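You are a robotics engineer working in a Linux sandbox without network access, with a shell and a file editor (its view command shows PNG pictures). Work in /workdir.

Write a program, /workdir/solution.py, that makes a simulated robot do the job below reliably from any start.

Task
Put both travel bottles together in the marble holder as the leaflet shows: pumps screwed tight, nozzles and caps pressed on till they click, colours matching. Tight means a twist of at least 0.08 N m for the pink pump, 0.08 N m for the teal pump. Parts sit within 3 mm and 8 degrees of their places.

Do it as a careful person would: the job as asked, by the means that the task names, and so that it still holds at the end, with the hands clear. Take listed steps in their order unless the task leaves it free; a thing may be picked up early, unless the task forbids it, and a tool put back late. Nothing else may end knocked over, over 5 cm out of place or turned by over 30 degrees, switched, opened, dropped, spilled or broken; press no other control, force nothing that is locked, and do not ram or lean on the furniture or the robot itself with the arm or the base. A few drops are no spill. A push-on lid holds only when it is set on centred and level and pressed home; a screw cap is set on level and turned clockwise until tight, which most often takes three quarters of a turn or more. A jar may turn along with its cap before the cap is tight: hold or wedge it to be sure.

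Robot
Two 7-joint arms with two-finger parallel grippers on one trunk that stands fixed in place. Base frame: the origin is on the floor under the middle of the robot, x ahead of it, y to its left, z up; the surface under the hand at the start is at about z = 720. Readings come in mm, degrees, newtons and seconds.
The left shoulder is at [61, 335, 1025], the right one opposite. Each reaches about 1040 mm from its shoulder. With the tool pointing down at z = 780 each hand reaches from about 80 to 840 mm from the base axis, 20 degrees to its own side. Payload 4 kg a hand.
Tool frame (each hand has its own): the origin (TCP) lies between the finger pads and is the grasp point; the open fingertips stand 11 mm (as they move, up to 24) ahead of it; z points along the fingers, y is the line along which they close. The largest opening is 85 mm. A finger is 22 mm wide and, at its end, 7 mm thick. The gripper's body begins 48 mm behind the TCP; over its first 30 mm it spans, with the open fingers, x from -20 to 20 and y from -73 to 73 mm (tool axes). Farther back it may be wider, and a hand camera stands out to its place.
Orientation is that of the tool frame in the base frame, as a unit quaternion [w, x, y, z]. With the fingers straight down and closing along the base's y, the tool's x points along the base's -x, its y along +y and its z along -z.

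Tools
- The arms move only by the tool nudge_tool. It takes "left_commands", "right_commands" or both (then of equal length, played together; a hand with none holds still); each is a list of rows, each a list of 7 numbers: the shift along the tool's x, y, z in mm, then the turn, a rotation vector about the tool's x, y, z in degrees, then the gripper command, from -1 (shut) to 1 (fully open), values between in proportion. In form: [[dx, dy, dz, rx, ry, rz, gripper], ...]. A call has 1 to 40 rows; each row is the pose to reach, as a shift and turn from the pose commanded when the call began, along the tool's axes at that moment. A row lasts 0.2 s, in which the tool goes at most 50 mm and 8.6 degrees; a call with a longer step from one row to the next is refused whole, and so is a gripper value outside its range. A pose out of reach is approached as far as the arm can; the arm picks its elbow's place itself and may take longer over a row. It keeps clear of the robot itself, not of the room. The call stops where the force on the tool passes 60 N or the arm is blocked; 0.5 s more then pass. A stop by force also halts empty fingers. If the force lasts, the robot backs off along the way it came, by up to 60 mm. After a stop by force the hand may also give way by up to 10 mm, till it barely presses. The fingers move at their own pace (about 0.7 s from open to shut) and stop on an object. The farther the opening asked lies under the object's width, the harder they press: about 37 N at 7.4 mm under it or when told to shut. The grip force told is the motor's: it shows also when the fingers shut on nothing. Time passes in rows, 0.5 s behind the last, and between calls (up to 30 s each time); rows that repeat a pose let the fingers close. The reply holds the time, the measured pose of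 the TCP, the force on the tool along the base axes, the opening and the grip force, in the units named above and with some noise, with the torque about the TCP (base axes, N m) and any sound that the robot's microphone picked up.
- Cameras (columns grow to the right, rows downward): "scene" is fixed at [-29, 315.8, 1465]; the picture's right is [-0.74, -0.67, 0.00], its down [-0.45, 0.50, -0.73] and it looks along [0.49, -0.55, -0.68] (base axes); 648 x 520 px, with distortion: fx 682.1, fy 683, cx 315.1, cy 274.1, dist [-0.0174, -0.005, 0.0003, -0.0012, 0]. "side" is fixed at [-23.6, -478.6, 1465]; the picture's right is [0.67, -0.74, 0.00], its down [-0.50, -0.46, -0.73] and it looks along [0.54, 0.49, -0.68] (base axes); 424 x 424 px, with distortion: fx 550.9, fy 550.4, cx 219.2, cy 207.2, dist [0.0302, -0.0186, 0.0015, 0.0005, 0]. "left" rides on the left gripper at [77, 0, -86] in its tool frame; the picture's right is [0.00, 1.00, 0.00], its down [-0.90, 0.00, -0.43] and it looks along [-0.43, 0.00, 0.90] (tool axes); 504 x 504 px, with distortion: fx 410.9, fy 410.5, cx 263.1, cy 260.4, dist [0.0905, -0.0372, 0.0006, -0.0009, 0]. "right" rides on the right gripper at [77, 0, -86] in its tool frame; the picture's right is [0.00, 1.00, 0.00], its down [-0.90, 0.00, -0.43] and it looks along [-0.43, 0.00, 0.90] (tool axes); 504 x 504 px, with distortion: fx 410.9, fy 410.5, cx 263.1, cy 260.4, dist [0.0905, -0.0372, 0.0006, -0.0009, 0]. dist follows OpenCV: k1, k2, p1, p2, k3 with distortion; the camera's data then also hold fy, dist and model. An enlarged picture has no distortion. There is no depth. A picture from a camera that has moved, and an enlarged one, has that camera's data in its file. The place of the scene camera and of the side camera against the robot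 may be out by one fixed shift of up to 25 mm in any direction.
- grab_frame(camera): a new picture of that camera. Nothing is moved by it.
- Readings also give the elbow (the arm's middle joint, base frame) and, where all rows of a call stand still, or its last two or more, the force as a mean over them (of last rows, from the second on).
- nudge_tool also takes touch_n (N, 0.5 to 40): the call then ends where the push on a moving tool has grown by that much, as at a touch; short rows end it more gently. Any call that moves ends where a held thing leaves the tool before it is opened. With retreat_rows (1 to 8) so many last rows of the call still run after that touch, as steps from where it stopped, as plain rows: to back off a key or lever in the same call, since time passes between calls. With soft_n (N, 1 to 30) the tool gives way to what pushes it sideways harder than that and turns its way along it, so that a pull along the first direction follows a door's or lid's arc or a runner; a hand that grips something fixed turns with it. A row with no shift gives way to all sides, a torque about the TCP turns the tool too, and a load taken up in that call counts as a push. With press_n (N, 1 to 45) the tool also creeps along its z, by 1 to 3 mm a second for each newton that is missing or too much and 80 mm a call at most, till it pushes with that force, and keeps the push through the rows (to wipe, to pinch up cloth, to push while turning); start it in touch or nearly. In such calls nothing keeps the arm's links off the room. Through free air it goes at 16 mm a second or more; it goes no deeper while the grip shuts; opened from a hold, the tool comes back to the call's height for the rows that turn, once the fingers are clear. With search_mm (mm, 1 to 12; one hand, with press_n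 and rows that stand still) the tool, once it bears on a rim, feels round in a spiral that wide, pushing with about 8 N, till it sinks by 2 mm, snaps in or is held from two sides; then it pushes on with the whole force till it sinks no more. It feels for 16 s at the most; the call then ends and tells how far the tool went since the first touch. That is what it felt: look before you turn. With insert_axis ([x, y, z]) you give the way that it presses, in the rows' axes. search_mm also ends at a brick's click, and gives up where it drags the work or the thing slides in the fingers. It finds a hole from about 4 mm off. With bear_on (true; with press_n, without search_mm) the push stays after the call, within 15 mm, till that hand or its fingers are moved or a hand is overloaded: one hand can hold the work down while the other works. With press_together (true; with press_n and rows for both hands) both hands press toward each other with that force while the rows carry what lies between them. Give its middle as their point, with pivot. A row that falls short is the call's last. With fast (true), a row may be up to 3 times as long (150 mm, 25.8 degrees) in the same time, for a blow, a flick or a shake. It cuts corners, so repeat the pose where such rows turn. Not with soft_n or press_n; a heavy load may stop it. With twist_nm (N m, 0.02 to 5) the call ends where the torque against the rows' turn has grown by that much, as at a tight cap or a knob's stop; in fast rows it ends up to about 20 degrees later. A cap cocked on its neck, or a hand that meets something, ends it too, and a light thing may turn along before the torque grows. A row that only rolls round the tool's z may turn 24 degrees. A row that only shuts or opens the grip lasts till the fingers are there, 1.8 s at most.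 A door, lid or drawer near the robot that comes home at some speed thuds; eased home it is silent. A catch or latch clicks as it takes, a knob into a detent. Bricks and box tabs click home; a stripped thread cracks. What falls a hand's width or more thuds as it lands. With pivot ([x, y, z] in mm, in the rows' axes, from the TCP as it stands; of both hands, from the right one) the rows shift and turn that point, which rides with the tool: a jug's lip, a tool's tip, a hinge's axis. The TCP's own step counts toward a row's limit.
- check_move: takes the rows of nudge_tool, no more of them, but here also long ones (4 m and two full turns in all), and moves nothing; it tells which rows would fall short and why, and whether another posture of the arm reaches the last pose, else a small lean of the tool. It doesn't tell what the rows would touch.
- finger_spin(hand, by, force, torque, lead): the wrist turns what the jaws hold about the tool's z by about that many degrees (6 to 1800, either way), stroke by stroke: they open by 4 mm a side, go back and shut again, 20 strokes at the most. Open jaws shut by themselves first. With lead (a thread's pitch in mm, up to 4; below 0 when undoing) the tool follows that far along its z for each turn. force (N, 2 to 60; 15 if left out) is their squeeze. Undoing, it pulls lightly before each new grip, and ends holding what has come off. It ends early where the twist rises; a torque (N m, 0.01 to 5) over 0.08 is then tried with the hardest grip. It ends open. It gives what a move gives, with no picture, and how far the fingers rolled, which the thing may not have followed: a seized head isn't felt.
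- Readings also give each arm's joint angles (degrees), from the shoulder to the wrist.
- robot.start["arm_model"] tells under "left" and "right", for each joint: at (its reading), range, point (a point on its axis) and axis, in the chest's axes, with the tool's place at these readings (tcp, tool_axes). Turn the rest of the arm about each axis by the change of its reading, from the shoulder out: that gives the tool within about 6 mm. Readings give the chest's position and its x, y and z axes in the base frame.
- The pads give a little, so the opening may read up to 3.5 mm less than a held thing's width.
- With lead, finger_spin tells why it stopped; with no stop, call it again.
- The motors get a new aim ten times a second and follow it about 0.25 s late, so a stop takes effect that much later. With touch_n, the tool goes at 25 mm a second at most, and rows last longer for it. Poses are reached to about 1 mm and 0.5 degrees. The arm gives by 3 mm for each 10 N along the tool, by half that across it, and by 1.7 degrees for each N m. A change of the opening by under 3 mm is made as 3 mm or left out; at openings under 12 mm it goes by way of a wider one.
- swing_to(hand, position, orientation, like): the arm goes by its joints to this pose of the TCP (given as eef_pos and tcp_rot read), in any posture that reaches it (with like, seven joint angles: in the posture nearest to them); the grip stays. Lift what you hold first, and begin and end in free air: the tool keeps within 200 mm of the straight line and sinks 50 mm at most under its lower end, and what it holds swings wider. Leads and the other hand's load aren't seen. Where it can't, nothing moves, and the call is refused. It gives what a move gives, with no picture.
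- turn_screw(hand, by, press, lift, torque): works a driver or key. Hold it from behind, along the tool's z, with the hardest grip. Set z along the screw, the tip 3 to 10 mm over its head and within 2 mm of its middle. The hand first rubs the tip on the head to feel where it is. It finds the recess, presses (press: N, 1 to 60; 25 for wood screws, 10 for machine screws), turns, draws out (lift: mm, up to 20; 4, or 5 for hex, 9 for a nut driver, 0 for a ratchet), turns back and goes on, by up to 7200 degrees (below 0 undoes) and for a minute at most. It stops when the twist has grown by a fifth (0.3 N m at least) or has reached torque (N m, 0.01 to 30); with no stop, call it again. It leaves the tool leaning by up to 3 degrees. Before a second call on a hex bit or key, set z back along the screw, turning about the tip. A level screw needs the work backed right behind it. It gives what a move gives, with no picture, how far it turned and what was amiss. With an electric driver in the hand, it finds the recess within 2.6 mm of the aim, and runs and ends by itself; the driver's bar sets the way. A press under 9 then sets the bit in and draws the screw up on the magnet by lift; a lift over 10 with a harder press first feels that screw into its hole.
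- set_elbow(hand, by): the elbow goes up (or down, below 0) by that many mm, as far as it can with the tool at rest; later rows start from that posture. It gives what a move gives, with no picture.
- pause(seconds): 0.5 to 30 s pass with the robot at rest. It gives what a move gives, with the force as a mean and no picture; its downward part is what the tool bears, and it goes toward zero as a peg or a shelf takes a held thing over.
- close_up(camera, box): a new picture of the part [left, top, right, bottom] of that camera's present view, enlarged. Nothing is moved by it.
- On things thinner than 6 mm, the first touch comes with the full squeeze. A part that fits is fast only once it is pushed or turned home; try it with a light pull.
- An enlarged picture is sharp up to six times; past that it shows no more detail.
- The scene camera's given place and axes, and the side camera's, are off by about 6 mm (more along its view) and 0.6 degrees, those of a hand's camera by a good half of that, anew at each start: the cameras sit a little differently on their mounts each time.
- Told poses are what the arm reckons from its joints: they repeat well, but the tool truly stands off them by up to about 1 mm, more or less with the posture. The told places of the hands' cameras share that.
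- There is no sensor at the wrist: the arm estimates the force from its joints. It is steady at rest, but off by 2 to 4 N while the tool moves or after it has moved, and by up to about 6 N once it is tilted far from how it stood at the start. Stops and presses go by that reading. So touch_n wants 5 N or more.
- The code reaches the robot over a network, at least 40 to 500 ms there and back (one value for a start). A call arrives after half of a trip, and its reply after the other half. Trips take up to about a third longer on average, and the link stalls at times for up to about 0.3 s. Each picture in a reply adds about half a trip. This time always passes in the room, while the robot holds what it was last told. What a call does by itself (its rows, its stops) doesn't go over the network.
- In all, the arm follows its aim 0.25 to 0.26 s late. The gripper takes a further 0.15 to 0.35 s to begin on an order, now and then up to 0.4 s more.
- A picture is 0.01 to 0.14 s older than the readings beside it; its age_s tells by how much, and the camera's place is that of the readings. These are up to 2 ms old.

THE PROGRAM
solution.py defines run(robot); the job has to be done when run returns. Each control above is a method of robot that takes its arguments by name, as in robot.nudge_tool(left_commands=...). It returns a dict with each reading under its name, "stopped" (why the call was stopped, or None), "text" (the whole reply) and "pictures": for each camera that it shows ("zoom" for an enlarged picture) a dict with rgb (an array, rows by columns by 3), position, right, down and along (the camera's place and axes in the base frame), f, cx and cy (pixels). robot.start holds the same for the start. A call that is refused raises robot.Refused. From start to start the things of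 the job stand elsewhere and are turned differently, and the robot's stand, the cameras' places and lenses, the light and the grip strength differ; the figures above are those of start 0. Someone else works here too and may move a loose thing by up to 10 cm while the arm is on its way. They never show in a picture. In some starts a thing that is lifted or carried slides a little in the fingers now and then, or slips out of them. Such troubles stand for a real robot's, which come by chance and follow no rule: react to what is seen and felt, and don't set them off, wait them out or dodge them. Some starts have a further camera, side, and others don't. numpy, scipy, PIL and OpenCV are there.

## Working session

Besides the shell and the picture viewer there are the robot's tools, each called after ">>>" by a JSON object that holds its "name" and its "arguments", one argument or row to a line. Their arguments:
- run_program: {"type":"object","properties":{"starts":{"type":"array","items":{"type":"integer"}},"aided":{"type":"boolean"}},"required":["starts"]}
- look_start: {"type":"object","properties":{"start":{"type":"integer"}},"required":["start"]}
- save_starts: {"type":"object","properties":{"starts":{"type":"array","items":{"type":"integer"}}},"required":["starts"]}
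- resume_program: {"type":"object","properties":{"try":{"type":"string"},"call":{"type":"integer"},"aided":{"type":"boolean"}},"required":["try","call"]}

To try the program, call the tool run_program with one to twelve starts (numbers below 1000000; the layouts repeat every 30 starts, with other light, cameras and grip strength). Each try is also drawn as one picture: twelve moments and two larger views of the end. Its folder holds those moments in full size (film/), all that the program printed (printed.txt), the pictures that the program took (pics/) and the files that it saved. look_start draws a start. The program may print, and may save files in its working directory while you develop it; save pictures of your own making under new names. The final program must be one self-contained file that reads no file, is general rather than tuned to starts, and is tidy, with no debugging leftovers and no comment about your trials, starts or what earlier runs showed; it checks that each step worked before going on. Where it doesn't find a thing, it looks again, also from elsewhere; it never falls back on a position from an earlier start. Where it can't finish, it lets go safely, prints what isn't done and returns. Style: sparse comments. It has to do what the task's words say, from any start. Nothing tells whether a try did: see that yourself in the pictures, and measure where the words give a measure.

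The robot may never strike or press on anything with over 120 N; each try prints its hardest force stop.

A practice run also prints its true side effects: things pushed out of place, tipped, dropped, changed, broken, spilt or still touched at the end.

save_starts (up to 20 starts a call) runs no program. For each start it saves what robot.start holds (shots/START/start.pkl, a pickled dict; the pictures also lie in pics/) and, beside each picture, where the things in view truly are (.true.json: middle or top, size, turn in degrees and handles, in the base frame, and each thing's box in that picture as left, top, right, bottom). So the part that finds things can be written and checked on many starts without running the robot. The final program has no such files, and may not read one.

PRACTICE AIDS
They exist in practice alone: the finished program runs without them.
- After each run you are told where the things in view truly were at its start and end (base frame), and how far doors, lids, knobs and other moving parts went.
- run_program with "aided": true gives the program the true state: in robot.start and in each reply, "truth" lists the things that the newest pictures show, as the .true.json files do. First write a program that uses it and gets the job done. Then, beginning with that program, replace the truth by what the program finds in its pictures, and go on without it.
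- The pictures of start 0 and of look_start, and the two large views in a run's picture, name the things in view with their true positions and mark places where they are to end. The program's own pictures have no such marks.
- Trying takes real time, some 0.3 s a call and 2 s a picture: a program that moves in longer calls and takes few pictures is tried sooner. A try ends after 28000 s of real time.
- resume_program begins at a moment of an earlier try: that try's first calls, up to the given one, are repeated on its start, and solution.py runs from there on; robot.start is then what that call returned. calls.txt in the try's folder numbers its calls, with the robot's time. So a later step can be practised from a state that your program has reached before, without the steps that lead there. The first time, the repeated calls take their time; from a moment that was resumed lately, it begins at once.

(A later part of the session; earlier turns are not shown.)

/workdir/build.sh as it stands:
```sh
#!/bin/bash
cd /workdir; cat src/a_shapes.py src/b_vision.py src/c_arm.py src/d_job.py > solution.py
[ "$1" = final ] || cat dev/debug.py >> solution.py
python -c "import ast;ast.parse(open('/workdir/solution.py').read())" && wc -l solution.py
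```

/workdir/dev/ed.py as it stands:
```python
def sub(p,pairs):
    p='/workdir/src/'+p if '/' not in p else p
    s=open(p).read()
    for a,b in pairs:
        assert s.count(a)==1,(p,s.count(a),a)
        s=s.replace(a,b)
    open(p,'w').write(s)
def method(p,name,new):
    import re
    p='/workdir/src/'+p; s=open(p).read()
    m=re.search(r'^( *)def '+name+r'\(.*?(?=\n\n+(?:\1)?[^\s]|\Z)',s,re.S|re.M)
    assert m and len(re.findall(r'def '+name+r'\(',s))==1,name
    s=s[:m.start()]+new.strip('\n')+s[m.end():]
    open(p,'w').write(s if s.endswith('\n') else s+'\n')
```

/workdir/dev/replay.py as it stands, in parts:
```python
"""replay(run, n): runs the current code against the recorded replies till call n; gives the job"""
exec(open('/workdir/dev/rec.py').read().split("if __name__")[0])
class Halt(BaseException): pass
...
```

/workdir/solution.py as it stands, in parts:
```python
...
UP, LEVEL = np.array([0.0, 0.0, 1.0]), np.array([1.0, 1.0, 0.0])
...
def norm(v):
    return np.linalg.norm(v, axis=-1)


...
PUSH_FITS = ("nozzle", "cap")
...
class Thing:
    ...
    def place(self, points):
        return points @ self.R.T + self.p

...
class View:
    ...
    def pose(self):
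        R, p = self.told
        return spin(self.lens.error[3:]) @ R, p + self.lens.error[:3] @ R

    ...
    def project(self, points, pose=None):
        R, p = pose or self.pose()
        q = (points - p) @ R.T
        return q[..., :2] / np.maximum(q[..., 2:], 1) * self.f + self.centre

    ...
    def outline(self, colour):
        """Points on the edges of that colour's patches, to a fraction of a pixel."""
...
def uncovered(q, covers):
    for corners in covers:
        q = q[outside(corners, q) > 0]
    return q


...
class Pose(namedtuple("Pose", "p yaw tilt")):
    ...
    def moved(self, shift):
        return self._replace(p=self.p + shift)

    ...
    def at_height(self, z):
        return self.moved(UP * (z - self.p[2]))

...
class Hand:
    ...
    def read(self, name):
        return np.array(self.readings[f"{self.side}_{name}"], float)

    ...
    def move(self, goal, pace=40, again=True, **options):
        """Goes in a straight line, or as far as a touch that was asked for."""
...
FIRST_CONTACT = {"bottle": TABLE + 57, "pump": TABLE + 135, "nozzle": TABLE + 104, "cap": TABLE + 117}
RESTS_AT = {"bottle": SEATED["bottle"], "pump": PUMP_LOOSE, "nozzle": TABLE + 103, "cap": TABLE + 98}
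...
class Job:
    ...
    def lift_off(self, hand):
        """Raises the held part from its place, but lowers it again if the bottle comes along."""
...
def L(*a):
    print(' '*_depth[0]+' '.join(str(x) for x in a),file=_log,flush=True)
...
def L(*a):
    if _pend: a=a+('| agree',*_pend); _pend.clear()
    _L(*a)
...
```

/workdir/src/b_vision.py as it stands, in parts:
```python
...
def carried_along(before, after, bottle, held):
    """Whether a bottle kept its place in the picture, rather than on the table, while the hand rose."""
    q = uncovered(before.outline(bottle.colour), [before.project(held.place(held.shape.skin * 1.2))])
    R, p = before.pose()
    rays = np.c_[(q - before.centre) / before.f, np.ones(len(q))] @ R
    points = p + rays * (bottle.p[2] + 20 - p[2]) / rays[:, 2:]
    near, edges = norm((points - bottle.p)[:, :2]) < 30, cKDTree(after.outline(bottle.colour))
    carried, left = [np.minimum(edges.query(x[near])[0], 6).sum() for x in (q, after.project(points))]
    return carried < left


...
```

```bash
cd /workdir; cat > dev/scen5.py <<'E'

_wi=Job.work_in; _seen=set()
_ca=carried_along
def carried_along(before, after, bottle, held):
    q = uncovered(before.outline(bottle.colour), [before.project(held.place(held.shape.skin * 1.2))])
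    R, p = before.pose()
    rays = np.c_[(q - before.centre) / before.f, np.ones(len(q))] @ R
    points = p + rays * (bottle.p[2] + 20 - p[2]) / rays[:, 2:]
    near, edges = norm((points - bottle.p)[:, :2]) < 30, cKDTree(after.outline(bottle.colour))
    L('TESTV',near.sum(),[round(float(np.minimum(edges.query(x[near])[0], 6).mean()),2) for x in (q, after.project(points))])
    return _ca(before, after, bottle, held)
def _work_in(self,hand,pose):
    k=str(hand.part); first=k not in _seen and hand.part.kind!='bottle'; _seen.add(k)
    if first:
        back=hand.pose; hand.touched=hand.pose.p-UP*5; L('TEST free',k)
        self.lift_off(hand); hand.move(back,20)
    r=_wi(self,hand,pose)
    if r and first:
        L('TEST engaged',k); hand.move(hand.pose.at_height(hand.touched[2]+5),5)
        if self.lift_off(hand):
            hand.move(pose.at_height(hand.pose.p[2])); hand.move(pose.moved(UP*(FIRST_CONTACT[hand.part.kind]-RESTS_AT[hand.part.kind]+7))); return _wi(self,hand,pose)
    return r
Job.work_in=_work_in
_re=Job.release
def _release(self,hand):
    if hand.part.kind in PUSH_FITS and (hand.part.colour,hand.part.kind) in self.placed and 'snap' in hand.heard:
        L('TEST snapped',hand.part); hand.touched=hand.read('eef_pos'); self.lift_off(hand)
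    _re(self,hand)
Job.release=_release
E
./build.sh; cat dev/scen5.py >> solution.py
```

```text
1777 solution.py
```

>>> {"name": "run_program", "arguments": {
  "starts": [67,59,75,70]
}}

```text
start 67: the program ran to its end; ended at 928 s after 441 calls; force stops 0; side effects: none; picture: runs/033_start67/film.png
truly, at the start (base frame, mm): marble bottle holder middle [523.0, 62.0, 734.0], turned 142.0 degrees; pink travel bottle middle [387.0, 10.0, 755.0], turned 175.0 degrees; teal travel bottle middle [328.0, -101.0, 755.0], turned 162.0 degrees; pink pump middle [401.0, 106.0, 734.0], turned 65.0 degrees; pink nozzle middle [411.0, 188.0, 727.0], turned 42.0 degrees; pink bottle cap middle [398.0, 236.0, 733.0], turned -135.0 degrees; teal pump middle [481.0, 207.0, 734.0], turned -6.0 degrees; teal nozzle middle [594.0, -166.0, 727.0], turned -35.0 degrees; teal bottle cap middle [588.0, 251.0, 733.0], turned -42.0 degrees; pump rest middle [518.0, -90.0, 749.0], turned -90.0 degrees; opal globe middle [506.0, -247.0, 741.0], turned -180.0 degrees; opal globe middle [579.0, -247.0, 741.0], turned -180.0 degrees; opal globe middle [433.0, -247.0, 741.0], turned -180.0 degrees; leaflet middle [755.0, 29.0, 853.0], turned -92.0 degrees; led module middle [348.0, -300.0, 735.0], turned -180.0 degrees; led module middle [348.0, -347.0, 735.0], turned -180.0 degrees
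truly, at the end (base frame, mm): marble bottle holder middle [523.0, 63.0, 734.0], turned 141.0 degrees; pink travel bottle middle [555.0, 38.0, 762.0], turned -129.0 degrees; teal travel bottle middle [492.0, 88.0, 763.0], turned 141.0 degrees; pink pump middle [555.0, 38.0, 777.0], turned 35.0 degrees; pink nozzle middle [555.0, 38.0, 817.0], turned 35.0 degrees; pink bottle cap middle [555.0, 38.0, 816.0], turned -131.0 degrees; teal pump middle [492.0, 88.0, 777.0], turned 119.0 degrees; teal nozzle middle [492.0, 88.0, 816.0], turned -38.0 degrees; teal bottle cap middle [492.0, 88.0, 816.0], turned -31.0 degrees; led module middle [348.0, -488.0, 735.0], turned -180.0 degrees; led module middle [348.0, -441.0, 735.0], turned -180.0 degrees; led module middle [348.0, -394.0, 735.0], turned -180.0 degrees; led module middle [348.0, -347.0, 735.0], turned -180.0 degrees; vanity mirror middle [508.0, -415.0, 738.0], turned -90.0 degrees; led module middle [348.0, -300.0, 735.0], turned -180.0 degrees
Both bottles are put together.

start 59: the program ran to its end; ended at 919 s after 445 calls; force stops 0; side effects: none; picture: runs/033_start59/film.png
truly, at the start (base frame, mm): marble bottle holder middle [326.0, 23.0, 734.0], turned 126.0 degrees; pink travel bottle middle [627.0, -238.0, 755.0], turned -12.0 degrees; teal travel bottle middle [508.0, 37.0, 755.0], turned 37.0 degrees; pink pump middle [381.0, -115.0, 734.0], turned -107.0 degrees; pink nozzle middle [425.0, -248.0, 727.0], turned -155.0 degrees; pink bottle cap middle [465.0, -338.0, 733.0], turned -173.0 degrees; teal pump middle [631.0, -158.0, 734.0], turned 103.0 degrees; teal nozzle middle [601.0, -39.0, 727.0], turned 52.0 degrees; teal bottle cap middle [335.0,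 -232.0, 733.0], turned 100.0 degrees; opal globe middle [506.0, -397.0, 741.0], turned 180.0 degrees; opal globe middle [579.0, -397.0, 741.0], turned 180.0 degrees; opal globe middle [433.0, -397.0, 741.0], turned 180.0 degrees; vanity mirror middle [508.0, -565.0, 738.0], turned -90.0 degrees; pump rest middle [518.0, -240.0, 749.0], turned -90.0 degrees; led module middle [348.0, -450.0, 735.0], turned 180.0 degrees; led module middle [348.0, -497.0, 735.0], turned 180.0 degrees
truly, at the end (base frame, mm): marble bottle holder middle [326.0, 23.0, 734.0], turned 126.0 degrees; pink travel bottle middle [349.0, -10.0, 762.0], turned -54.0 degrees; teal travel bottle middle [302.0, 55.0, 762.0], turned 36.0 degrees; pink pump middle [349.0, -10.0, 777.0], turned -154.0 degrees; pink nozzle middle [349.0, -10.0, 816.0], turned -147.0 degrees; pink bottle cap middle [349.0, -10.0, 816.0], turned -170.0 degrees; teal pump middle [302.0, 55.0, 777.0], turned 126.0 degrees; teal nozzle middle [302.0, 55.0, 816.0], turned 64.0 degrees; teal bottle cap middle [302.0, 55.0, 816.0], turned 106.0 degrees; led module middle [348.0, -544.0, 735.0], turned 180.0 degrees; led module middle [348.0, -591.0, 735.0], turned 180.0 degrees; led module middle [348.0, -497.0, 735.0], turned 180.0 degrees; led module middle [348.0, -638.0, 735.0], turned 180.0 degrees; led module middle [348.0, -450.0, 735.0], turned 180.0 degrees; opal globe middle [433.0, -397.0, 741.0], turned 180.0 degrees; vanity mirror middle [508.0, -565.0, 738.0], turned -90.0 degrees
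solution.py:1787: RuntimeWarning: Mean of empty slice.
  L('TESTV',near.sum(),[round(float(np.minimum(edges.query(x[near])[0], 6).mean()),2) for x in (q, after.project(points))])
  ret = ret.dtype.type(ret / rcount)
Both bottles are put together.

start 75: the program ran to its end; ended at 1255 s after 549 calls; force stops 0; side effects: none; picture: runs/033_start75/film.png
truly, at the start (base frame, mm): marble bottle holder middle [515.0, -34.0, 734.0], turned -92.0 degrees; pink travel bottle middle [615.0, 50.0, 755.0], turned 88.0 degrees; teal travel bottle middle [292.0, 45.0, 755.0], turned 69.0 degrees; pink pump middle [441.0, -58.0, 734.0], turned 95.0 degrees; pink nozzle middle [627.0, -116.0, 727.0], turned 62.0 degrees; pink bottle cap middle [406.0, 96.0, 733.0], turned -106.0 degrees; teal pump middle [472.0, -140.0, 734.0], turned 59.0 degrees; teal nozzle middle [385.0, -29.0, 727.0], turned -106.0 degrees; teal bottle cap middle [617.0, 107.0, 733.0], turned 67.0 degrees; opal globe middle [579.0, -297.0, 741.0], turned -180.0 degrees; opal globe middle [506.0, -297.0, 741.0], turned -180.0 degrees; pump rest middle [529.0, -169.0, 749.0], turned -92.0 degrees; opal globe middle [433.0, -297.0, 741.0], turned -180.0 degrees; vanity mirror middle [508.0, -465.0, 738.0], turned -90.0 degrees; leaflet middle [767.0, -465.0, 853.0], turned -90.0 degrees; led module middle [348.0, -350.0, 735.0], turned -180.0 degrees
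truly, at the end (base frame, mm): marble bottle holder middle [521.0, -34.0, 734.0], turned -98.0 degrees; pink travel bottle middle [527.0, 6.0, 762.0], turned 82.0 degrees; teal travel bottle middle [515.0, -73.0, 762.0], turned 81.0 degrees; pink pump middle [527.0, 6.0, 777.0], turned -98.0 degrees; pink nozzle middle [527.0, 6.0, 816.0], turned 67.0 degrees; pink bottle cap middle [527.0, 6.0, 816.0], turned -111.0 degrees; teal pump middle [515.0, -73.0, 777.0], turned -98.0 degrees; teal nozzle middle [515.0, -73.0, 816.0], turned -111.0 degrees; teal bottle cap middle [515.0, -73.0, 816.0], turned -138.0 degrees; led module middle [348.0, -538.0, 735.0], turned -180.0 degrees; led module middle [348.0, -491.0, 735.0], turned -180.0 degrees; led module middle [348.0, -444.0, 735.0], turned -180.0 degrees; led module middle [348.0, -397.0, 735.0], turned -180.0 degrees; led module middle [348.0, -350.0, 735.0], turned -180.0 degrees; vanity mirror middle [508.0, -465.0, 738.0], turned -90.0 degrees; opal globe middle [433.0, -297.0, 741.0], turned -180.0 degrees
Both bottles are put together.

start 70: the program ran to its end; ended at 943 s after 457 calls; force stops 0; side effects: none; picture: runs/033_start70/film.png
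truly, at the start (base frame, mm): marble bottle holder middle [489.0, -59.0, 734.0], turned -94.0 degrees; pink travel bottle middle [359.0, 23.0, 755.0], turned -136.0 degrees; teal travel bottle middle [323.0, -37.0, 755.0], turned -5.0 degrees; pink pump middle [374.0, -222.0, 734.0], turned 54.0 degrees; pink nozzle middle [301.0, 142.0, 727.0], turned 18.0 degrees; pink bottle cap middle [319.0, 96.0, 733.0], turned 142.0 degrees; teal pump middle [576.0, -45.0, 734.0], turned 56.0 degrees; teal nozzle middle [578.0, -91.0, 727.0], turned -9.0 degrees; teal bottle cap middle [420.0, 78.0, 733.0], turned 120.0 degrees; pump rest middle [518.0, -190.0, 749.0], turned -90.0 degrees; opal globe middle [506.0, -347.0, 741.0], turned -180.0 degrees; opal globe middle [579.0, -347.0, 741.0], turned -180.0 degrees; opal globe middle [433.0, -347.0, 741.0], turned -180.0 degrees; leaflet middle [750.0, -62.0, 853.0], turned -92.0 degrees; vanity mirror middle [508.0, -515.0, 738.0], turned -90.0 degrees
truly, at the end (base frame, mm): marble bottle holder middle [490.0, -59.0, 734.0], turned -94.0 degrees; pink travel bottle middle [492.0, -19.0, 762.0], turned -95.0 degrees; teal travel bottle middle [486.0, -100.0, 762.0], turned -6.0 degrees; pink pump middle [492.0, -19.0, 777.0], turned 121.0 degrees; pink nozzle middle [492.0, -19.0, 816.0], turned 16.0 degrees; pink bottle cap middle [492.0, -19.0, 816.0], turned 134.0 degrees; teal pump middle [486.0, -100.0, 777.0], turned -121.0 degrees; teal nozzle middle [486.0, -100.0, 816.0], turned -16.0 degrees; teal bottle cap middle [486.0, -100.0, 816.0], turned 117.0 degrees; led module middle [348.0, -541.0, 735.0], turned -180.0 degrees; led module middle [348.0, -588.0, 735.0], turned -180.0 degrees; led module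 middle [348.0, -494.0, 735.0], turned -180.0 degrees; led module middle [348.0, -447.0, 735.0], turned -180.0 degrees; led module middle [348.0, -400.0, 735.0], turned -180.0 degrees; vanity mirror middle [508.0, -515.0, 738.0], turned -90.0 degrees; opal globe middle [433.0, -347.0, 741.0], turned -180.0 degrees
Both bottles are put together.
```

```bash
cd /workdir; for r in runs/033*; do echo $r; awk '/TEST (free|engaged|snapped)/{sub(/^ */,""); t=$0} /TESTV/{sub(/^ */,""); print t, "  ", $0}' $r/log.txt | cut -c1-100; done; python dev/sum.py '033*' | cut -c1-600
```

```text
runs/033_start59
TEST free pink pump    TESTV 211 [3.43, 1.41]
TEST engaged pink pump    TESTV 55 [0.25, 0.73]
TEST free teal pump    TESTV 173 [3.9, 0.78]
TEST engaged teal pump    TESTV 0 [nan, nan]
TEST engaged teal pump    TESTV 204 [2.99, 4.46]
TEST free pink nozzle    TESTV 342 [2.83, 1.11]
TEST engaged pink nozzle    TESTV 295 [1.32, 3.21]
TEST snapped pink nozzle    TESTV 263 [1.12, 4.15]
TEST free teal nozzle    TESTV 413 [2.54, 0.85]
TEST engaged teal nozzle    TESTV 389 [1.47, 2.49]
TEST snapped teal nozzle    TESTV 391 [1.38, 2.91]
TEST free pink cap    TESTV 338 [2.68, 0.89]
TEST engaged pink cap    TESTV 261 [3.79, 0.77]
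TEST snapped pink cap    TESTV 278 [2.54, 3.18]
TEST free teal cap    TESTV 241 [3.12, 0.68]
TEST engaged teal cap    TESTV 236 [2.26, 0.88]
TEST snapped teal cap    TESTV 232 [1.02, 2.72]
runs/033_start67
TEST free pink pump    TESTV 225 [3.44, 0.91]
TEST engaged pink pump    TESTV 121 [3.24, 2.84]
TEST free teal pump    TESTV 206 [3.85, 0.98]
TEST engaged teal pump    TESTV 94 [0.29, 0.82]
TEST free pink nozzle    TESTV 380 [3.85, 1.04]
TEST engaged pink nozzle    TESTV 307 [2.32, 3.26]
TEST snapped pink nozzle    TESTV 289 [2.07, 2.74]
TEST free teal nozzle    TESTV 349 [3.54, 0.95]
TEST engaged teal nozzle    TESTV 315 [2.79, 3.36]
TEST free pink cap    TESTV 347 [3.12, 1.02]
TEST engaged pink cap    TESTV 243 [3.8, 1.06]
TEST snapped pink cap    TESTV 241 [2.16, 3.0]
TEST free teal cap    TESTV 255 [2.7, 0.75]
TEST engaged teal cap    TESTV 243 [3.01, 0.91]
TEST snapped teal cap    TESTV 247 [2.13, 2.71]
runs/033_start70
TEST free pink pump    TESTV 208 [3.34, 0.87]
TEST engaged pink pump    TESTV 82 [0.19, 1.48]
TEST free teal pump    TESTV 180 [4.0, 1.14]
TEST engaged teal pump    TESTV 88 [1.44, 1.43]
TEST engaged teal pump    TESTV 121 [0.57, 2.36]
TEST free pink nozzle    TESTV 339 [4.03, 0.97]
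TEST engaged pink nozzle    TESTV 306 [1.6, 3.17]
TEST snapped pink nozzle    TESTV 284 [2.1, 4.22]
TEST free teal nozzle    TESTV 295 [2.93, 0.81]
TEST engaged teal nozzle    TESTV 265 [0.77, 3.25]
TEST snapped teal nozzle    TESTV 262 [0.9, 3.55]
TEST free pink cap    TESTV 211 [2.05, 0.77]
TEST engaged pink cap    TESTV 217 [2.19, 0.79]
TEST snapped pink cap    TESTV 200 [1.1, 3.91]
TEST free teal cap    TESTV 219 [1.7, 0.7]
TEST engaged teal cap    TESTV 207 [2.53, 0.94]
TEST snapped teal cap    TESTV 210 [0.94, 3.21]
runs/033_start75
TEST free pink pump    TESTV 171 [4.09, 0.82]
TEST engaged pink pump    TESTV 111 [3.81, 2.2]
TEST free teal pump    TESTV 174 [3.69, 0.83]
TEST engaged teal pump    TESTV 113 [2.61, 3.22]
TEST free pink nozzle    TESTV 358 [2.99, 1.11]
TEST free teal nozzle    TESTV 338 [2.71, 0.85]
TEST free pink cap    TESTV 274 [2.66, 1.02]
TEST engaged pink cap    TESTV 279 [2.52, 1.58]
TEST snapped pink cap    TESTV 271 [1.87, 3.4]
TEST free teal cap    TESTV 255 [3.61, 0.55]
TEST engaged teal cap    TESTV 237 [2.97, 0.62]
TEST snapped teal cap    TESTV 208 [1.9, 2.26]
033_start59  | pbot:Pg.95wi | tbot:Pg.49wi | ppum:P?PPg.95wis720 s165! t0.44i | tpum:Pg.95wwis720 s136! t0.29t0.34i | pnoz:Pg.43.43w snap33i | tnoz:Pg.77w snap33i | pcap:Pg.95ww snap33i | tcap:Pg.92ww snap22i end 727s
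033_start67  | pbot:Pg.99wi | tbot:Pg.86wi | ppum:Pg.56wwis720 s155! t0.16t0.45i | tpum:PdPg.97wis720 s167! t0.23t0.37i | pnoz:Pg.77w snap33i | tnoz:Pg.91wiA snap33i | pcap:Pg.97ww snap22i | tcap:Pg.84ww snap22i end 747s
033_start70  | pbot:Pg.94wi | tbot:Pg.67wi | ppum:P?Pg.94wis720 s166! t0.27t0.24i | tpum:PPdPg1.00wwis720 s148! t0.22t0.34i | pnoz:Pg1.00w snap22i | tnoz:Pg.81w snap22i | pcap:Pg.90ww snap33i | tcap:Pg.90ww snap22i end 745s
033_start75  | pbot:Pg.86wi | tbot:Pg.64wi | ppum:PdPg.80wwis720 s166! t0.19t0.41i | tpum:RPPdP?PdPg.95wihis720 s166! t0.05t0.51i | pnoz:Pg.61wwiA snap45i | tnoz:Pg.80wwiA snap33i | pcap:Pg.98ww snap33i | tcap:Pg.95hg1.00ww snap33i end 964s
```

```bash
cd /workdir; cat > /tmp/e.py <<'E'
import sys; sys.path.insert(0,'/workdir/dev')
from ed import *
sub('b_vision.py',[("    return carried < left\n","    return .7 * carried <= left\n")])
E
python /tmp/e.py; ./build.sh
```

```text
1777 solution.py
```

>>> {"name": "run_program", "arguments": {
  "starts": [61,62,65,66,68,69,71,78,79,80,81,82]
}}

```text
start 61: the program ran to its end; ended at 967 s after 380 calls; force stops 0; side effects: none; picture: runs/034_start61/film.png
truly, at the start (base frame, mm): marble bottle holder middle [602.0, 163.0, 734.0], turned -82.0 degrees; pink travel bottle middle [400.0, 103.0, 755.0], turned -130.0 degrees; teal travel bottle middle [687.0, 279.0, 755.0], turned 37.0 degrees; pink pump middle [471.0, 44.0, 734.0], turned -177.0 degrees; pink nozzle middle [454.0, -147.0, 727.0], turned -30.0 degrees; pink bottle cap middle [704.0, 106.0, 733.0], turned -134.0 degrees; teal pump middle [458.0, 98.0, 733.0], turned 67.0 degrees; teal nozzle middle [450.0, 217.0, 727.0], turned 154.0 degrees; teal bottle cap middle [684.0,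 169.0, 733.0], turned 29.0 degrees; opal globe middle [533.0, -197.0, 741.0], turned -180.0 degrees; pump rest middle [618.0, -40.0, 749.0], turned -90.0 degrees; opal globe middle [606.0, -197.0, 741.0], turned -180.0 degrees; opal globe middle [679.0, -197.0, 741.0], turned -180.0 degrees; led module middle [448.0, -250.0, 735.0], turned -180.0 degrees; led module middle [448.0, -297.0, 735.0], turned -180.0 degrees; led module middle [448.0, -344.0, 735.0], turned -180.0 degrees
truly, at the end (base frame, mm): marble bottle holder middle [605.0, 164.0, 734.0], turned -85.0 degrees; pink travel bottle middle [602.0, 203.0, 762.0], turned -86.0 degrees; teal travel bottle middle [609.0, 124.0, 762.0], turned 5.0 degrees; pink pump middle [602.0, 203.0, 777.0], turned -109.0 degrees; pink nozzle middle [602.0, 203.0, 816.0], turned -22.0 degrees; pink bottle cap middle [602.0, 203.0, 816.0], turned -127.0 degrees; teal pump middle [609.0, 124.0, 777.0], turned 20.0 degrees; teal nozzle middle [609.0, 124.0, 816.0], turned 157.0 degrees; teal bottle cap middle [609.0, 124.0, 816.0], turned 36.0 degrees; led module middle [448.0, -438.0, 735.0], turned -180.0 degrees; led module middle [448.0, -391.0, 735.0], turned -180.0 degrees; led module middle [448.0, -344.0, 735.0], turned -180.0 degrees
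Both bottles are put together.

start 62: the program ran to its end; ended at 947 s after 427 calls; force stops 0; side effects: none; picture: runs/034_start62/film.png
truly, at the start (base frame, mm): marble bottle holder middle [365.0, -253.0, 734.0], turned 35.0 degrees; pink travel bottle middle [327.0, 20.0, 755.0], turned 59.0 degrees; teal travel bottle middle [537.0, -133.0, 755.0], turned 110.0 degrees; pink pump middle [608.0, 81.0, 734.0], turned 128.0 degrees; pink nozzle middle [626.0, -127.0, 727.0], turned -60.0 degrees; pink bottle cap middle [408.0, 3.0, 733.0], turned 116.0 degrees; teal pump middle [483.0, 32.0, 734.0], turned 169.0 degrees; teal nozzle middle [500.0, -187.0, 727.0], turned -171.0 degrees; teal bottle cap middle [611.0, -60.0, 733.0], turned 107.0 degrees; opal globe middle [506.0, -397.0, 741.0], turned -180.0 degrees; opal globe middle [433.0, -397.0, 741.0], turned -180.0 degrees; opal globe middle [579.0, -397.0, 741.0], turned -180.0 degrees; led module middle [348.0, -450.0, 735.0], turned -180.0 degrees; led module middle [348.0, -497.0, 735.0], turned -180.0 degrees; pump rest middle [518.0, -240.0, 749.0], turned -90.0 degrees; vanity mirror middle [508.0, -565.0, 738.0], turned -90.0 degrees
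truly, at the end (base frame, mm): marble bottle holder middle [364.0, -252.0, 734.0], turned 33.0 degrees; pink travel bottle middle [331.0, -274.0, 762.0], turned 33.0 degrees; teal travel bottle middle [398.0, -230.0, 762.0], turned 123.0 degrees; pink pump middle [331.0, -274.0, 777.0], turned 93.0 degrees; pink nozzle middle [331.0, -274.0, 816.0], turned -64.0 degrees; pink bottle cap middle [331.0, -274.0, 816.0], turned -59.0 degrees; teal pump middle [398.0, -230.0, 777.0], turned -49.0 degrees; teal nozzle middle [398.0, -230.0, 816.0], turned -162.0 degrees; teal bottle cap middle [398.0, -230.0, 816.0], turned 49.0 degrees; led module middle [348.0, -544.0, 735.0], turned -180.0 degrees; led module middle [348.0, -591.0, 735.0], turned -180.0 degrees; led module middle [348.0, -497.0, 735.0], turned -180.0 degrees; led module middle [348.0, -638.0, 735.0], turned -180.0 degrees; led module middle [348.0, -450.0, 735.0], turned -180.0 degrees; opal globe middle [433.0, -397.0, 741.0], turned -180.0 degrees; vanity mirror middle [508.0, -565.0, 738.0], turned -90.0 degrees
Retrying: the pink cap slipped out of the fingers
Both bottles are put together.

start 65: the program ran to its end; ended at 898 s after 357 calls; force stops 0; side effects: none; picture: runs/034_start65/film.png
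truly, at the start (base frame, mm): marble bottle holder middle [287.0, -56.0, 734.0], turned 164.0 degrees; pink travel bottle middle [407.0, -146.0, 755.0], turned 60.0 degrees; teal travel bottle middle [504.0, 8.0, 755.0], turned -175.0 degrees; pink pump middle [475.0, 112.0, 734.0], turned 161.0 degrees; pink nozzle middle [611.0, -30.0, 727.0], turned -124.0 degrees; pink bottle cap middle [455.0, -217.0, 733.0], turned 36.0 degrees; teal pump middle [524.0, -156.0, 734.0], turned 12.0 degrees; teal nozzle middle [404.0, 54.0, 727.0], turned -120.0 degrees; teal bottle cap middle [418.0, -24.0, 733.0], turned 51.0 degrees; opal globe middle [456.0, -347.0, 741.0], turned 180.0 degrees; opal globe middle [529.0, -347.0, 741.0], turned 180.0 degrees; opal globe middle [383.0, -347.0, 741.0], turned 180.0 degrees; pump rest middle [521.0, -113.0, 749.0], turned -89.0 degrees; led module middle [298.0, -400.0, 735.0], turned 180.0 degrees; vanity mirror middle [458.0, -515.0, 738.0], turned -90.0 degrees; led module middle [298.0, -447.0, 735.0], turned 180.0 degrees
truly, at the end (base frame, mm): marble bottle holder middle [287.0, -56.0, 734.0], turned 164.0 degrees; pink travel bottle middle [325.0, -67.0, 763.0], turned 73.0 degrees; teal travel bottle middle [248.0, -45.0, 762.0], turned 163.0 degrees; pink pump middle [325.0, -67.0, 777.0], turned 134.0 degrees; pink nozzle middle [325.0, -67.0, 816.0], turned -117.0 degrees; pink bottle cap middle [325.0, -67.0, 816.0], turned 39.0 degrees; teal pump middle [248.0, -45.0, 777.0], turned 143.0 degrees; teal nozzle middle [248.0, -45.0, 816.0], turned -118.0 degrees; teal bottle cap middle [248.0, -45.0, 816.0], turned 53.0 degrees; led module middle [298.0, -541.0, 735.0], turned 180.0 degrees; led module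 middle [298.0, -588.0, 735.0], turned 180.0 degrees; led module middle [298.0, -494.0, 735.0], turned 180.0 degrees; led module middle [298.0, -447.0, 735.0], turned 180.0 degrees; led module middle [298.0, -400.0, 735.0], turned 180.0 degrees; vanity mirror middle [458.0, -515.0, 738.0], turned -90.0 degrees; opal globe middle [383.0, -347.0, 741.0], turned 180.0 degrees
Both bottles are put together.

start 66: the program ran to its end; ended at 1102 s after 449 calls; force stops 0; side effects: none; picture: runs/034_start66/film.png
truly, at the start (base frame, mm): marble bottle holder middle [580.0, 25.0, 734.0], turned -61.0 degrees; pink travel bottle middle [434.0, -60.0, 755.0], turned -151.0 degrees; teal travel bottle middle [524.0, -209.0, 755.0], turned -25.0 degrees; pink pump middle [494.0, 134.0, 734.0], turned 4.0 degrees; pink nozzle middle [675.0, 20.0, 727.0], turned -77.0 degrees; pink bottle cap middle [448.0, -209.0, 733.0], turned 117.0 degrees; teal pump middle [722.0, -134.0, 734.0], turned -44.0 degrees; teal nozzle middle [714.0, -215.0, 727.0], turned -31.0 degrees; teal bottle cap middle [584.0, 174.0, 733.0], turned -11.0 degrees; opal globe middle [533.0, -297.0, 741.0], turned 180.0 degrees; pump rest middle [618.0, -140.0, 749.0], turned -90.0 degrees; opal globe middle [606.0, -297.0, 741.0], turned 180.0 degrees; led module middle [448.0, -350.0, 735.0], turned 180.0 degrees; led module middle [448.0, -397.0, 735.0], turned 180.0 degrees; opal globe middle [679.0, -297.0, 741.0], turned 180.0 degrees; led module middle [448.0, -444.0, 735.0], turned 180.0 degrees
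truly, at the end (base frame, mm): marble bottle holder middle [578.0, 27.0, 734.0], turned -70.0 degrees; pink travel bottle middle [565.0, 65.0, 763.0], turned -160.0 degrees; teal travel bottle middle [592.0, -11.0, 763.0], turned -71.0 degrees; pink pump middle [565.0, 65.0, 777.0], turned 79.0 degrees; pink nozzle middle [565.0, 65.0, 816.0], turned -68.0 degrees; pink bottle cap middle [565.0, 65.0, 816.0], turned 111.0 degrees; teal pump middle [592.0, -11.0, 777.0], turned 110.0 degrees; teal nozzle middle [592.0, -11.0, 816.0], turned -25.0 degrees; teal bottle cap middle [592.0, -11.0, 816.0], turned -17.0 degrees; led module middle [448.0, -538.0, 735.0], turned 180.0 degrees; led module middle [448.0, -491.0, 735.0], turned 180.0 degrees; led module middle [448.0, -444.0, 735.0], turned 180.0 degrees; led module middle [448.0, -397.0, 735.0], turned 180.0 degrees; led module middle [448.0, -350.0, 735.0], turned 180.0 degrees
Retrying: the teal bottle slipped out of the fingers
Both bottles are put together.

start 68: the program ran to its end; ended at 611 s after 307 calls; force stops 0; side effects: none; picture: runs/034_start68/film.png
truly, at the start (base frame, mm): marble bottle holder middle [459.0, -5.0, 734.0], turned 95.0 degrees; pink travel bottle middle [586.0, -125.0, 755.0], turned -98.0 degrees; teal travel bottle middle [486.0, 114.0, 755.0], turned -130.0 degrees; pink pump middle [580.0, -64.0, 734.0], turned -84.0 degrees; pink nozzle middle [361.0, 35.0, 727.0], turned 55.0 degrees; pink bottle cap middle [516.0, -117.0, 733.0], turned 154.0 degrees; teal pump middle [484.0, -284.0, 734.0], turned -168.0 degrees; teal nozzle middle [590.0, -15.0, 727.0], turned -69.0 degrees; teal bottle cap middle [588.0, 91.0, 733.0], turned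 63.0 degrees; pump rest middle [518.0, -190.0, 749.0], turned -90.0 degrees; opal globe middle [506.0, -347.0, 741.0], turned -180.0 degrees; opal globe middle [433.0, -347.0, 741.0], turned -180.0 degrees; opal globe middle [579.0, -347.0, 741.0], turned -180.0 degrees; led module middle [348.0, -400.0, 735.0], turned -180.0 degrees; leaflet middle [746.0, -71.0, 853.0], turned -85.0 degrees; led module middle [348.0, -447.0, 735.0], turned -180.0 degrees
truly, at the end (base frame, mm): marble bottle holder middle [459.0, -5.0, 734.0], turned 95.0 degrees; pink travel bottle middle [463.0, -45.0, 763.0], turned -85.0 degrees; teal travel bottle middle [456.0, 35.0, 763.0], turned -175.0 degrees; pink pump middle [463.0, -45.0, 777.0], turned -55.0 degrees; pink nozzle middle [463.0, -45.0, 816.0], turned 64.0 degrees; pink bottle cap middle [463.0, -45.0, 816.0], turned 147.0 degrees; teal pump middle [484.0, -284.0, 734.0], turned -168.0 degrees; teal nozzle middle [590.0, -15.0, 727.0], turned -69.0 degrees; teal bottle cap middle [588.0, 91.0, 733.0], turned 63.0 degrees; led module middle [348.0, -541.0, 735.0], turned -180.0 degrees; led module middle [348.0, -588.0, 735.0], turned -180.0 degrees; led module middle [348.0, -494.0, 735.0], turned -180.0 degrees; led module middle [348.0, -447.0, 735.0], turned -180.0 degrees; led module middle [348.0, -400.0, 735.0], turned -180.0 degrees; vanity mirror middle [508.0, -515.0, 738.0], turned -90.0 degrees; opal globe middle [433.0, -347.0, 741.0], turned -180.0 degrees
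Retrying: there is no way to take the teal pump
Retrying: there is no way to take the teal pump
Retrying: there is no way to take the teal pump
Retrying: there is no way to take the teal pump
Retrying: there is no way to take the teal pump
Retrying: there is no way to take the teal pump
Retrying: there is no way to take the teal pump
Not done: teal pump, teal nozzle, teal cap

start 69: the program ran to its end; ended at 862 s after 351 calls; force stops 0; side effects: none; picture: runs/034_start69/film.png
truly, at the start (base frame, mm): marble bottle holder middle [306.0, 82.0, 734.0], turned -122.0 degrees; pink travel bottle middle [462.0, 1.0, 755.0], turned 24.0 degrees; teal travel bottle middle [606.0, 45.0, 755.0], turned 146.0 degrees; pink pump middle [521.0, 39.0, 734.0], turned 95.0 degrees; pink nozzle middle [404.0, 226.0, 727.0], turned -167.0 degrees; pink bottle cap middle [264.0, 216.0, 733.0], turned -138.0 degrees; teal pump middle [370.0, -159.0, 734.0], turned -55.0 degrees; teal nozzle middle [624.0, -24.0, 727.0], turned -88.0 degrees; teal bottle cap middle [503.0, 113.0, 733.0], turned 68.0 degrees; opal globe middle [529.0, -247.0, 741.0], turned 180.0 degrees; pump rest middle [468.0, -90.0, 749.0], turned -90.0 degrees; opal globe middle [456.0, -247.0, 741.0], turned 180.0 degrees; opal globe middle [383.0, -247.0, 741.0], turned 180.0 degrees; vanity mirror middle [458.0, -415.0, 738.0], turned -90.0 degrees; led module middle [298.0, -300.0, 735.0], turned 180.0 degrees; leaflet middle [717.0, -415.0, 853.0], turned -90.0 degrees
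truly, at the end (base frame, mm): marble bottle holder middle [306.0, 82.0, 734.0], turned -123.0 degrees; pink travel bottle middle [328.0, 116.0, 762.0], turned 57.0 degrees; teal travel bottle middle [285.0, 49.0, 762.0], turned 147.0 degrees; pink pump middle [328.0, 116.0, 777.0], turned -123.0 degrees; pink nozzle middle [328.0, 116.0, 817.0], turned -178.0 degrees; pink bottle cap middle [328.0, 116.0, 816.0], turned -136.0 degrees; teal pump middle [285.0, 49.0, 777.0], turned -147.0 degrees; teal nozzle middle [285.0, 49.0, 816.0], turned -83.0 degrees; teal bottle cap middle [285.0, 49.0, 816.0], turned 66.0 degrees; led module middle [298.0, -488.0, 735.0], turned 180.0 degrees; led module middle [298.0, -441.0, 735.0], turned 180.0 degrees; led module middle [298.0, -394.0, 735.0], turned 180.0 degrees; led module middle [298.0, -347.0, 735.0], turned 180.0 degrees; vanity mirror middle [458.0, -415.0, 738.0], turned -90.0 degrees; led module middle [298.0, -300.0, 735.0], turned 180.0 degrees
Both bottles are put together.

start 71: the program ran to its end; ended at 895 s after 357 calls; force stops 0; side effects: none; picture: runs/034_start71/film.png
truly, at the start (base frame, mm): marble bottle holder middle [425.0, 30.0, 734.0], turned 87.0 degrees; pink travel bottle middle [636.0, -156.0, 755.0], turned 107.0 degrees; teal travel bottle middle [308.0, 48.0, 755.0], turned -120.0 degrees; pink pump middle [298.0, -155.0, 734.0], turned -75.0 degrees; pink nozzle middle [529.0, -40.0, 727.0], turned 82.0 degrees; pink bottle cap middle [370.0, 140.0, 733.0], turned -162.0 degrees; teal pump middle [563.0, 3.0, 734.0], turned -122.0 degrees; teal nozzle middle [428.0, -152.0, 727.0], turned 36.0 degrees; teal bottle cap middle [506.0, 129.0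, 733.0], turned -76.0 degrees; pump rest middle [518.0, -140.0, 749.0], turned -90.0 degrees; opal globe middle [506.0, -297.0, 741.0], turned 180.0 degrees; opal globe middle [579.0, -297.0, 741.0], turned 180.0 degrees; opal globe middle [433.0, -297.0, 741.0], turned 180.0 degrees; leaflet middle [808.0, -14.0, 853.0], turned -86.0 degrees; led module middle [348.0, -350.0, 735.0], turned 180.0 degrees; led module middle [348.0, -397.0, 735.0], turned 180.0 degrees
truly, at the end (base frame, mm): marble bottle holder middle [433.0, 30.0, 734.0], turned 82.0 degrees; pink travel bottle middle [428.0, -9.0, 763.0], turned 82.0 degrees; teal travel bottle middle [438.0, 70.0, 763.0], turned -99.0 degrees; pink pump middle [428.0, -9.0, 777.0], turned -104.0 degrees; pink nozzle middle [428.0, -9.0, 816.0], turned 97.0 degrees; pink bottle cap middle [428.0, -9.0, 816.0], turned -169.0 degrees; teal pump middle [438.0, 70.0, 777.0], turned -114.0 degrees; teal nozzle middle [438.0, 70.0, 816.0], turned 33.0 degrees; teal bottle cap middle [438.0, 70.0, 816.0], turned -82.0 degrees; led module middle [348.0, -538.0, 735.0], turned 180.0 degrees; led module middle [348.0, -491.0, 735.0], turned 180.0 degrees; led module middle [348.0, -444.0, 735.0], turned 180.0 degrees; led module middle [348.0, -397.0, 735.0], turned 180.0 degrees; led module middle [348.0, -350.0, 735.0], turned 180.0 degrees; vanity mirror middle [508.0, -465.0, 738.0], turned -90.0 degrees; opal globe middle [433.0, -297.0, 741.0], turned 180.0 degrees
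Both bottles are put together.

start 78: the program ran to its end; ended at 977 s after 381 calls; force stops 0; side effects: none; picture: runs/034_start78/film.png
truly, at the start (base frame, mm): marble bottle holder middle [488.0, -17.0, 734.0], turned -96.0 degrees; pink travel bottle middle [251.0, 81.0, 755.0], turned -176.0 degrees; teal travel bottle middle [527.0, 133.0, 755.0], turned -119.0 degrees; pink pump middle [272.0, -23.0, 734.0], turned 172.0 degrees; pink nozzle middle [415.0, 35.0, 727.0], turned 73.0 degrees; pink bottle cap middle [357.0, -49.0, 733.0], turned -95.0 degrees; teal pump middle [225.0, -142.0, 734.0], turned -172.0 degrees; teal nozzle middle [238.0, -202.0, 727.0], turned 56.0 degrees; teal bottle cap middle [373.0, -228.0, 733.0], turned -145.0 degrees; pump rest middle [468.0, -140.0, 749.0], turned -90.0 degrees; opal globe middle [456.0, -297.0, 741.0], turned 180.0 degrees; opal globe middle [529.0, -297.0, 741.0], turned 180.0 degrees; opal globe middle [383.0, -297.0, 741.0], turned 180.0 degrees; led module middle [298.0, -350.0, 735.0], turned 180.0 degrees; vanity mirror middle [458.0, -465.0, 738.0], turned -90.0 degrees; leaflet middle [717.0, -22.0, 853.0], turned -91.0 degrees
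truly, at the end (base frame, mm): marble bottle holder middle [488.0, -16.0, 734.0], turned -96.0 degrees; pink travel bottle middle [492.0, 23.0, 762.0], turned 173.0 degrees; teal travel bottle middle [484.0, -57.0, 762.0], turned -96.0 degrees; pink pump middle [492.0, 23.0, 777.0], turned -23.0 degrees; pink nozzle middle [492.0, 23.0, 816.0], turned 104.0 degrees; pink bottle cap middle [492.0, 23.0, 816.0], turned -89.0 degrees; teal pump middle [484.0, -57.0, 777.0], turned -101.0 degrees; teal nozzle middle [484.0, -57.0, 816.0], turned 70.0 degrees; teal bottle cap middle [484.0, -57.0, 816.0], turned -140.0 degrees; led module middle [298.0, -538.0, 735.0], turned 180.0 degrees; led module middle [298.0, -491.0, 735.0], turned 180.0 degrees; led module middle [298.0, -444.0, 735.0], turned 180.0 degrees; led module middle [298.0, -397.0, 735.0], turned 180.0 degrees; vanity mirror middle [458.0, -465.0, 738.0], turned -90.0 degrees; led module middle [298.0, -350.0, 735.0], turned 180.0 degrees; opal globe middle [383.0, -297.0, 741.0], turned 180.0 degrees
Both bottles are put together.

start 79: the program ran to its end; ended at 868 s after 373 calls; force stops 0; side effects: none; picture: runs/034_start79/film.png
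truly, at the start (base frame, mm): marble bottle holder middle [506.0, 23.0, 734.0], turned -31.0 degrees; pink travel bottle middle [379.0, 128.0, 755.0], turned 113.0 degrees; teal travel bottle middle [587.0, 131.0, 755.0], turned 21.0 degrees; pink pump middle [373.0, -144.0, 734.0], turned 101.0 degrees; pink nozzle middle [431.0, -69.0, 727.0], turned 86.0 degrees; pink bottle cap middle [624.0, -57.0, 733.0], turned 177.0 degrees; teal pump middle [564.0, -157.0, 734.0], turned -178.0 degrees; teal nozzle middle [630.0, -112.0, 727.0], turned 89.0 degrees; teal bottle cap middle [438.0, -129.0, 733.0], turned 98.0 degrees; pump rest middle [621.0, -194.0, 749.0], turned -91.0 degrees; opal globe middle [483.0, -347.0, 741.0], turned 180.0 degrees; opal globe middle [556.0, -347.0, 741.0], turned 180.0 degrees; opal globe middle [629.0, -347.0, 741.0], turned 180.0 degrees; led module middle [398.0, -400.0, 735.0], turned 180.0 degrees; led module middle [398.0, -447.0, 735.0], turned 180.0 degrees; leaflet middle [828.0, -70.0, 853.0], turned -85.0 degrees
truly, at the end (base frame, mm): marble bottle holder middle [508.0, 27.0, 734.0], turned -35.0 degrees; pink travel bottle middle [475.0, 49.0, 762.0], turned 145.0 degrees; teal travel bottle middle [542.0, 4.0, 762.0], turned 55.0 degrees; pink pump middle [475.0, 49.0, 777.0], turned 101.0 degrees; pink nozzle middle [475.0, 49.0, 816.0], turned 85.0 degrees; pink bottle cap middle [475.0, 49.0, 816.0], turned 175.0 degrees; teal pump middle [542.0, 4.0, 777.0], turned 83.0 degrees; teal nozzle middle [542.0, 4.0, 816.0], turned 94.0 degrees; teal bottle cap middle [542.0, 4.0, 816.0], turned 95.0 degrees; led module middle [398.0, -541.0, 735.0], turned 180.0 degrees; led module middle [398.0, -588.0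, 735.0], turned 180.0 degrees; led module middle [398.0, -494.0, 735.0], turned 180.0 degrees; led module middle [398.0, -447.0, 735.0], turned 180.0 degrees; led module middle [398.0, -400.0, 735.0], turned 180.0 degrees; vanity mirror middle [558.0, -515.0, 738.0], turned -90.0 degrees; opal globe middle [483.0, -347.0, 741.0], turned 180.0 degrees
Both bottles are put together.

start 80: the program ran to its end; ended at 1067 s after 383 calls; force stops 0; side effects: none; picture: runs/034_start80/film.png
truly, at the start (base frame, mm): marble bottle holder middle [601.0, -91.0, 734.0], turned 174.0 degrees; pink travel bottle middle [416.0, 76.0, 755.0], turned -113.0 degrees; teal travel bottle middle [385.0, -173.0, 755.0], turned 31.0 degrees; pink pump middle [592.0, 90.0, 734.0], turned 92.0 degrees; pink nozzle middle [540.0, -13.0, 727.0], turned 74.0 degrees; pink bottle cap middle [447.0, -33.0, 733.0], turned 83.0 degrees; teal pump middle [622.0, -281.0, 734.0], turned 24.0 degrees; teal nozzle middle [587.0, 10.0, 727.0], turned 160.0 degrees; teal bottle cap middle [356.0, -15.0, 733.0], turned 18.0 degrees; opal globe middle [483.0, -347.0, 741.0], turned -180.0 degrees; opal globe middle [556.0, -347.0, 741.0], turned -180.0 degrees; led module middle [398.0, -400.0, 735.0], turned -180.0 degrees; led module middle [398.0, -447.0, 735.0], turned -180.0 degrees; led module middle [398.0, -494.0, 735.0], turned -180.0 degrees; vanity mirror middle [558.0, -515.0, 738.0], turned -90.0 degrees; opal globe middle [629.0, -347.0, 741.0], turned -180.0 degrees
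truly, at the end (base frame, mm): marble bottle holder middle [601.0, -89.0, 734.0], turned 173.0 degrees; pink travel bottle middle [641.0, -93.0, 762.0], turned -98.0 degrees; teal travel bottle middle [562.0, -83.0, 762.0], turned -7.0 degrees; pink pump middle [641.0, -93.0, 777.0], turned -23.0 degrees; pink nozzle middle [641.0, -93.0, 816.0], turned 77.0 degrees; pink bottle cap middle [641.0, -93.0, 816.0], turned 74.0 degrees; teal pump middle [562.0, -83.0, 777.0], turned -53.0 degrees; teal nozzle middle [562.0, -83.0, 816.0], turned -27.0 degrees; teal bottle cap middle [562.0, -83.0, 816.0], turned 12.0 degrees; led module middle [398.0, -541.0, 735.0], turned -180.0 degrees; led module middle [398.0, -588.0, 735.0], turned -180.0 degrees; led module middle [398.0, -494.0, 735.0], turned -180.0 degrees; led module middle [398.0, -447.0, 735.0], turned -180.0 degrees; led module middle [398.0, -400.0, 735.0], turned -180.0 degrees; vanity mirror middle [558.0, -515.0, 738.0], turned -90.0 degrees; opal globe middle [483.0, -347.0, 741.0], turned -180.0 degrees
Both bottles are put together.

start 81: the program ran to its end; ended at 768 s after 343 calls; force stops 0; side effects: none; picture: runs/034_start81/film.png
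truly, at the start (base frame, mm): marble bottle holder middle [515.0, -19.0, 734.0], turned -48.0 degrees; pink travel bottle middle [395.0, 5.0, 755.0], turned 46.0 degrees; teal travel bottle middle [249.0, -105.0, 755.0], turned -65.0 degrees; pink pump middle [234.0, 86.0, 734.0], turned -107.0 degrees; pink nozzle middle [292.0, 80.0, 727.0], turned -48.0 degrees; pink bottle cap middle [321.0, -15.0, 733.0], turned 149.0 degrees; teal pump middle [429.0, 111.0, 734.0], turned 20.0 degrees; teal nozzle middle [503.0, -190.0, 727.0], turned -58.0 degrees; teal bottle cap middle [334.0, -87.0, 733.0], turned -20.0 degrees; pump rest middle [468.0, -140.0, 749.0], turned -90.0 degrees; opal globe middle [456.0, -297.0, 741.0], turned -180.0 degrees; opal globe middle [383.0, -297.0, 741.0], turned -180.0 degrees; opal globe middle [529.0, -297.0, 741.0], turned -180.0 degrees; leaflet middle [741.0, -13.0, 853.0], turned -89.0 degrees; led module middle [298.0, -350.0, 735.0], turned -180.0 degrees; led module middle [298.0, -397.0, 735.0], turned -180.0 degrees
truly, at the end (base frame, mm): marble bottle holder middle [515.0, -19.0, 734.0], turned -47.0 degrees; pink travel bottle middle [488.0, 11.0, 762.0], turned 42.0 degrees; teal travel bottle middle [543.0, -48.0, 762.0], turned -48.0 degrees; pink pump middle [488.0, 11.0, 777.0], turned -108.0 degrees; pink nozzle middle [488.0, 11.0, 817.0], turned -49.0 degrees; pink bottle cap middle [488.0, 11.0, 816.0], turned 161.0 degrees; teal pump middle [543.0, -48.0, 777.0], turned 27.0 degrees; teal nozzle middle [543.0, -48.0, 816.0], turned -62.0 degrees; teal bottle cap middle [543.0, -48.0, 816.0], turned -19.0 degrees; led module middle [298.0, -538.0, 735.0], turned -180.0 degrees; led module middle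 [298.0, -491.0, 735.0], turned -180.0 degrees; led module middle [298.0, -444.0, 735.0], turned -180.0 degrees; led module middle [298.0, -397.0, 735.0], turned -180.0 degrees; vanity mirror middle [458.0, -465.0, 738.0], turned -90.0 degrees; led module middle [298.0, -350.0, 735.0], turned -180.0 degrees; opal globe middle [383.0, -297.0, 741.0], turned -180.0 degrees
Both bottles are put together.

start 82: the program ran to its end; ended at 818 s after 348 calls; force stops 0; side effects: none; picture: runs/034_start82/film.png
truly, at the start (base frame, mm): marble bottle holder middle [457.0, 71.0, 734.0], turned -94.0 degrees; pink travel bottle middle [676.0, 104.0, 755.0], turned 70.0 degrees; teal travel bottle middle [698.0, 8.0, 755.0], turned -175.0 degrees; pink pump middle [396.0, -205.0, 734.0], turned -151.0 degrees; pink nozzle middle [526.0, 76.0, 727.0], turned 148.0 degrees; pink bottle cap middle [558.0, -220.0, 733.0], turned -176.0 degrees; teal pump middle [518.0, -97.0, 734.0], turned -177.0 degrees; teal nozzle middle [597.0, -23.0, 727.0], turned 15.0 degrees; teal bottle cap middle [614.0, -73.0, 733.0], turned -173.0 degrees; pump rest middle [568.0, -140.0, 749.0], turned -90.0 degrees; opal globe middle [483.0, -297.0, 741.0], turned 180.0 degrees; opal globe middle [556.0, -297.0, 741.0], turned 180.0 degrees; opal globe middle [629.0, -297.0, 741.0], turned 180.0 degrees; led module middle [398.0, -350.0, 735.0], turned 180.0 degrees; led module middle [398.0, -397.0, 735.0], turned 180.0 degrees; led module middle [398.0, -444.0, 735.0], turned 180.0 degrees
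truly, at the end (base frame, mm): marble bottle holder middle [459.0, 71.0, 734.0], turned -95.0 degrees; pink travel bottle middle [463.0, 112.0, 763.0], turned 85.0 degrees; teal travel bottle middle [456.0, 32.0, 762.0], turned -95.0 degrees; pink pump middle [463.0, 112.0, 777.0], turned -110.0 degrees; pink nozzle middle [463.0, 112.0, 816.0], turned 146.0 degrees; pink bottle cap middle [463.0, 112.0, 816.0], turned 178.0 degrees; teal pump middle [456.0, 32.0, 777.0], turned -124.0 degrees; teal nozzle middle [456.0, 32.0, 816.0], turned 12.0 degrees; teal bottle cap middle [456.0, 32.0, 816.0], turned -164.0 degrees; led module middle [398.0, -538.0, 735.0], turned 180.0 degrees; led module middle [398.0, -491.0, 735.0], turned 180.0 degrees; led module middle [398.0, -444.0, 735.0], turned 180.0 degrees; led module middle [398.0, -397.0, 735.0], turned 180.0 degrees; led module middle [398.0, -350.0, 735.0], turned 180.0 degrees; vanity mirror middle [558.0, -465.0, 738.0], turned -90.0 degrees
Both bottles are put together.
```

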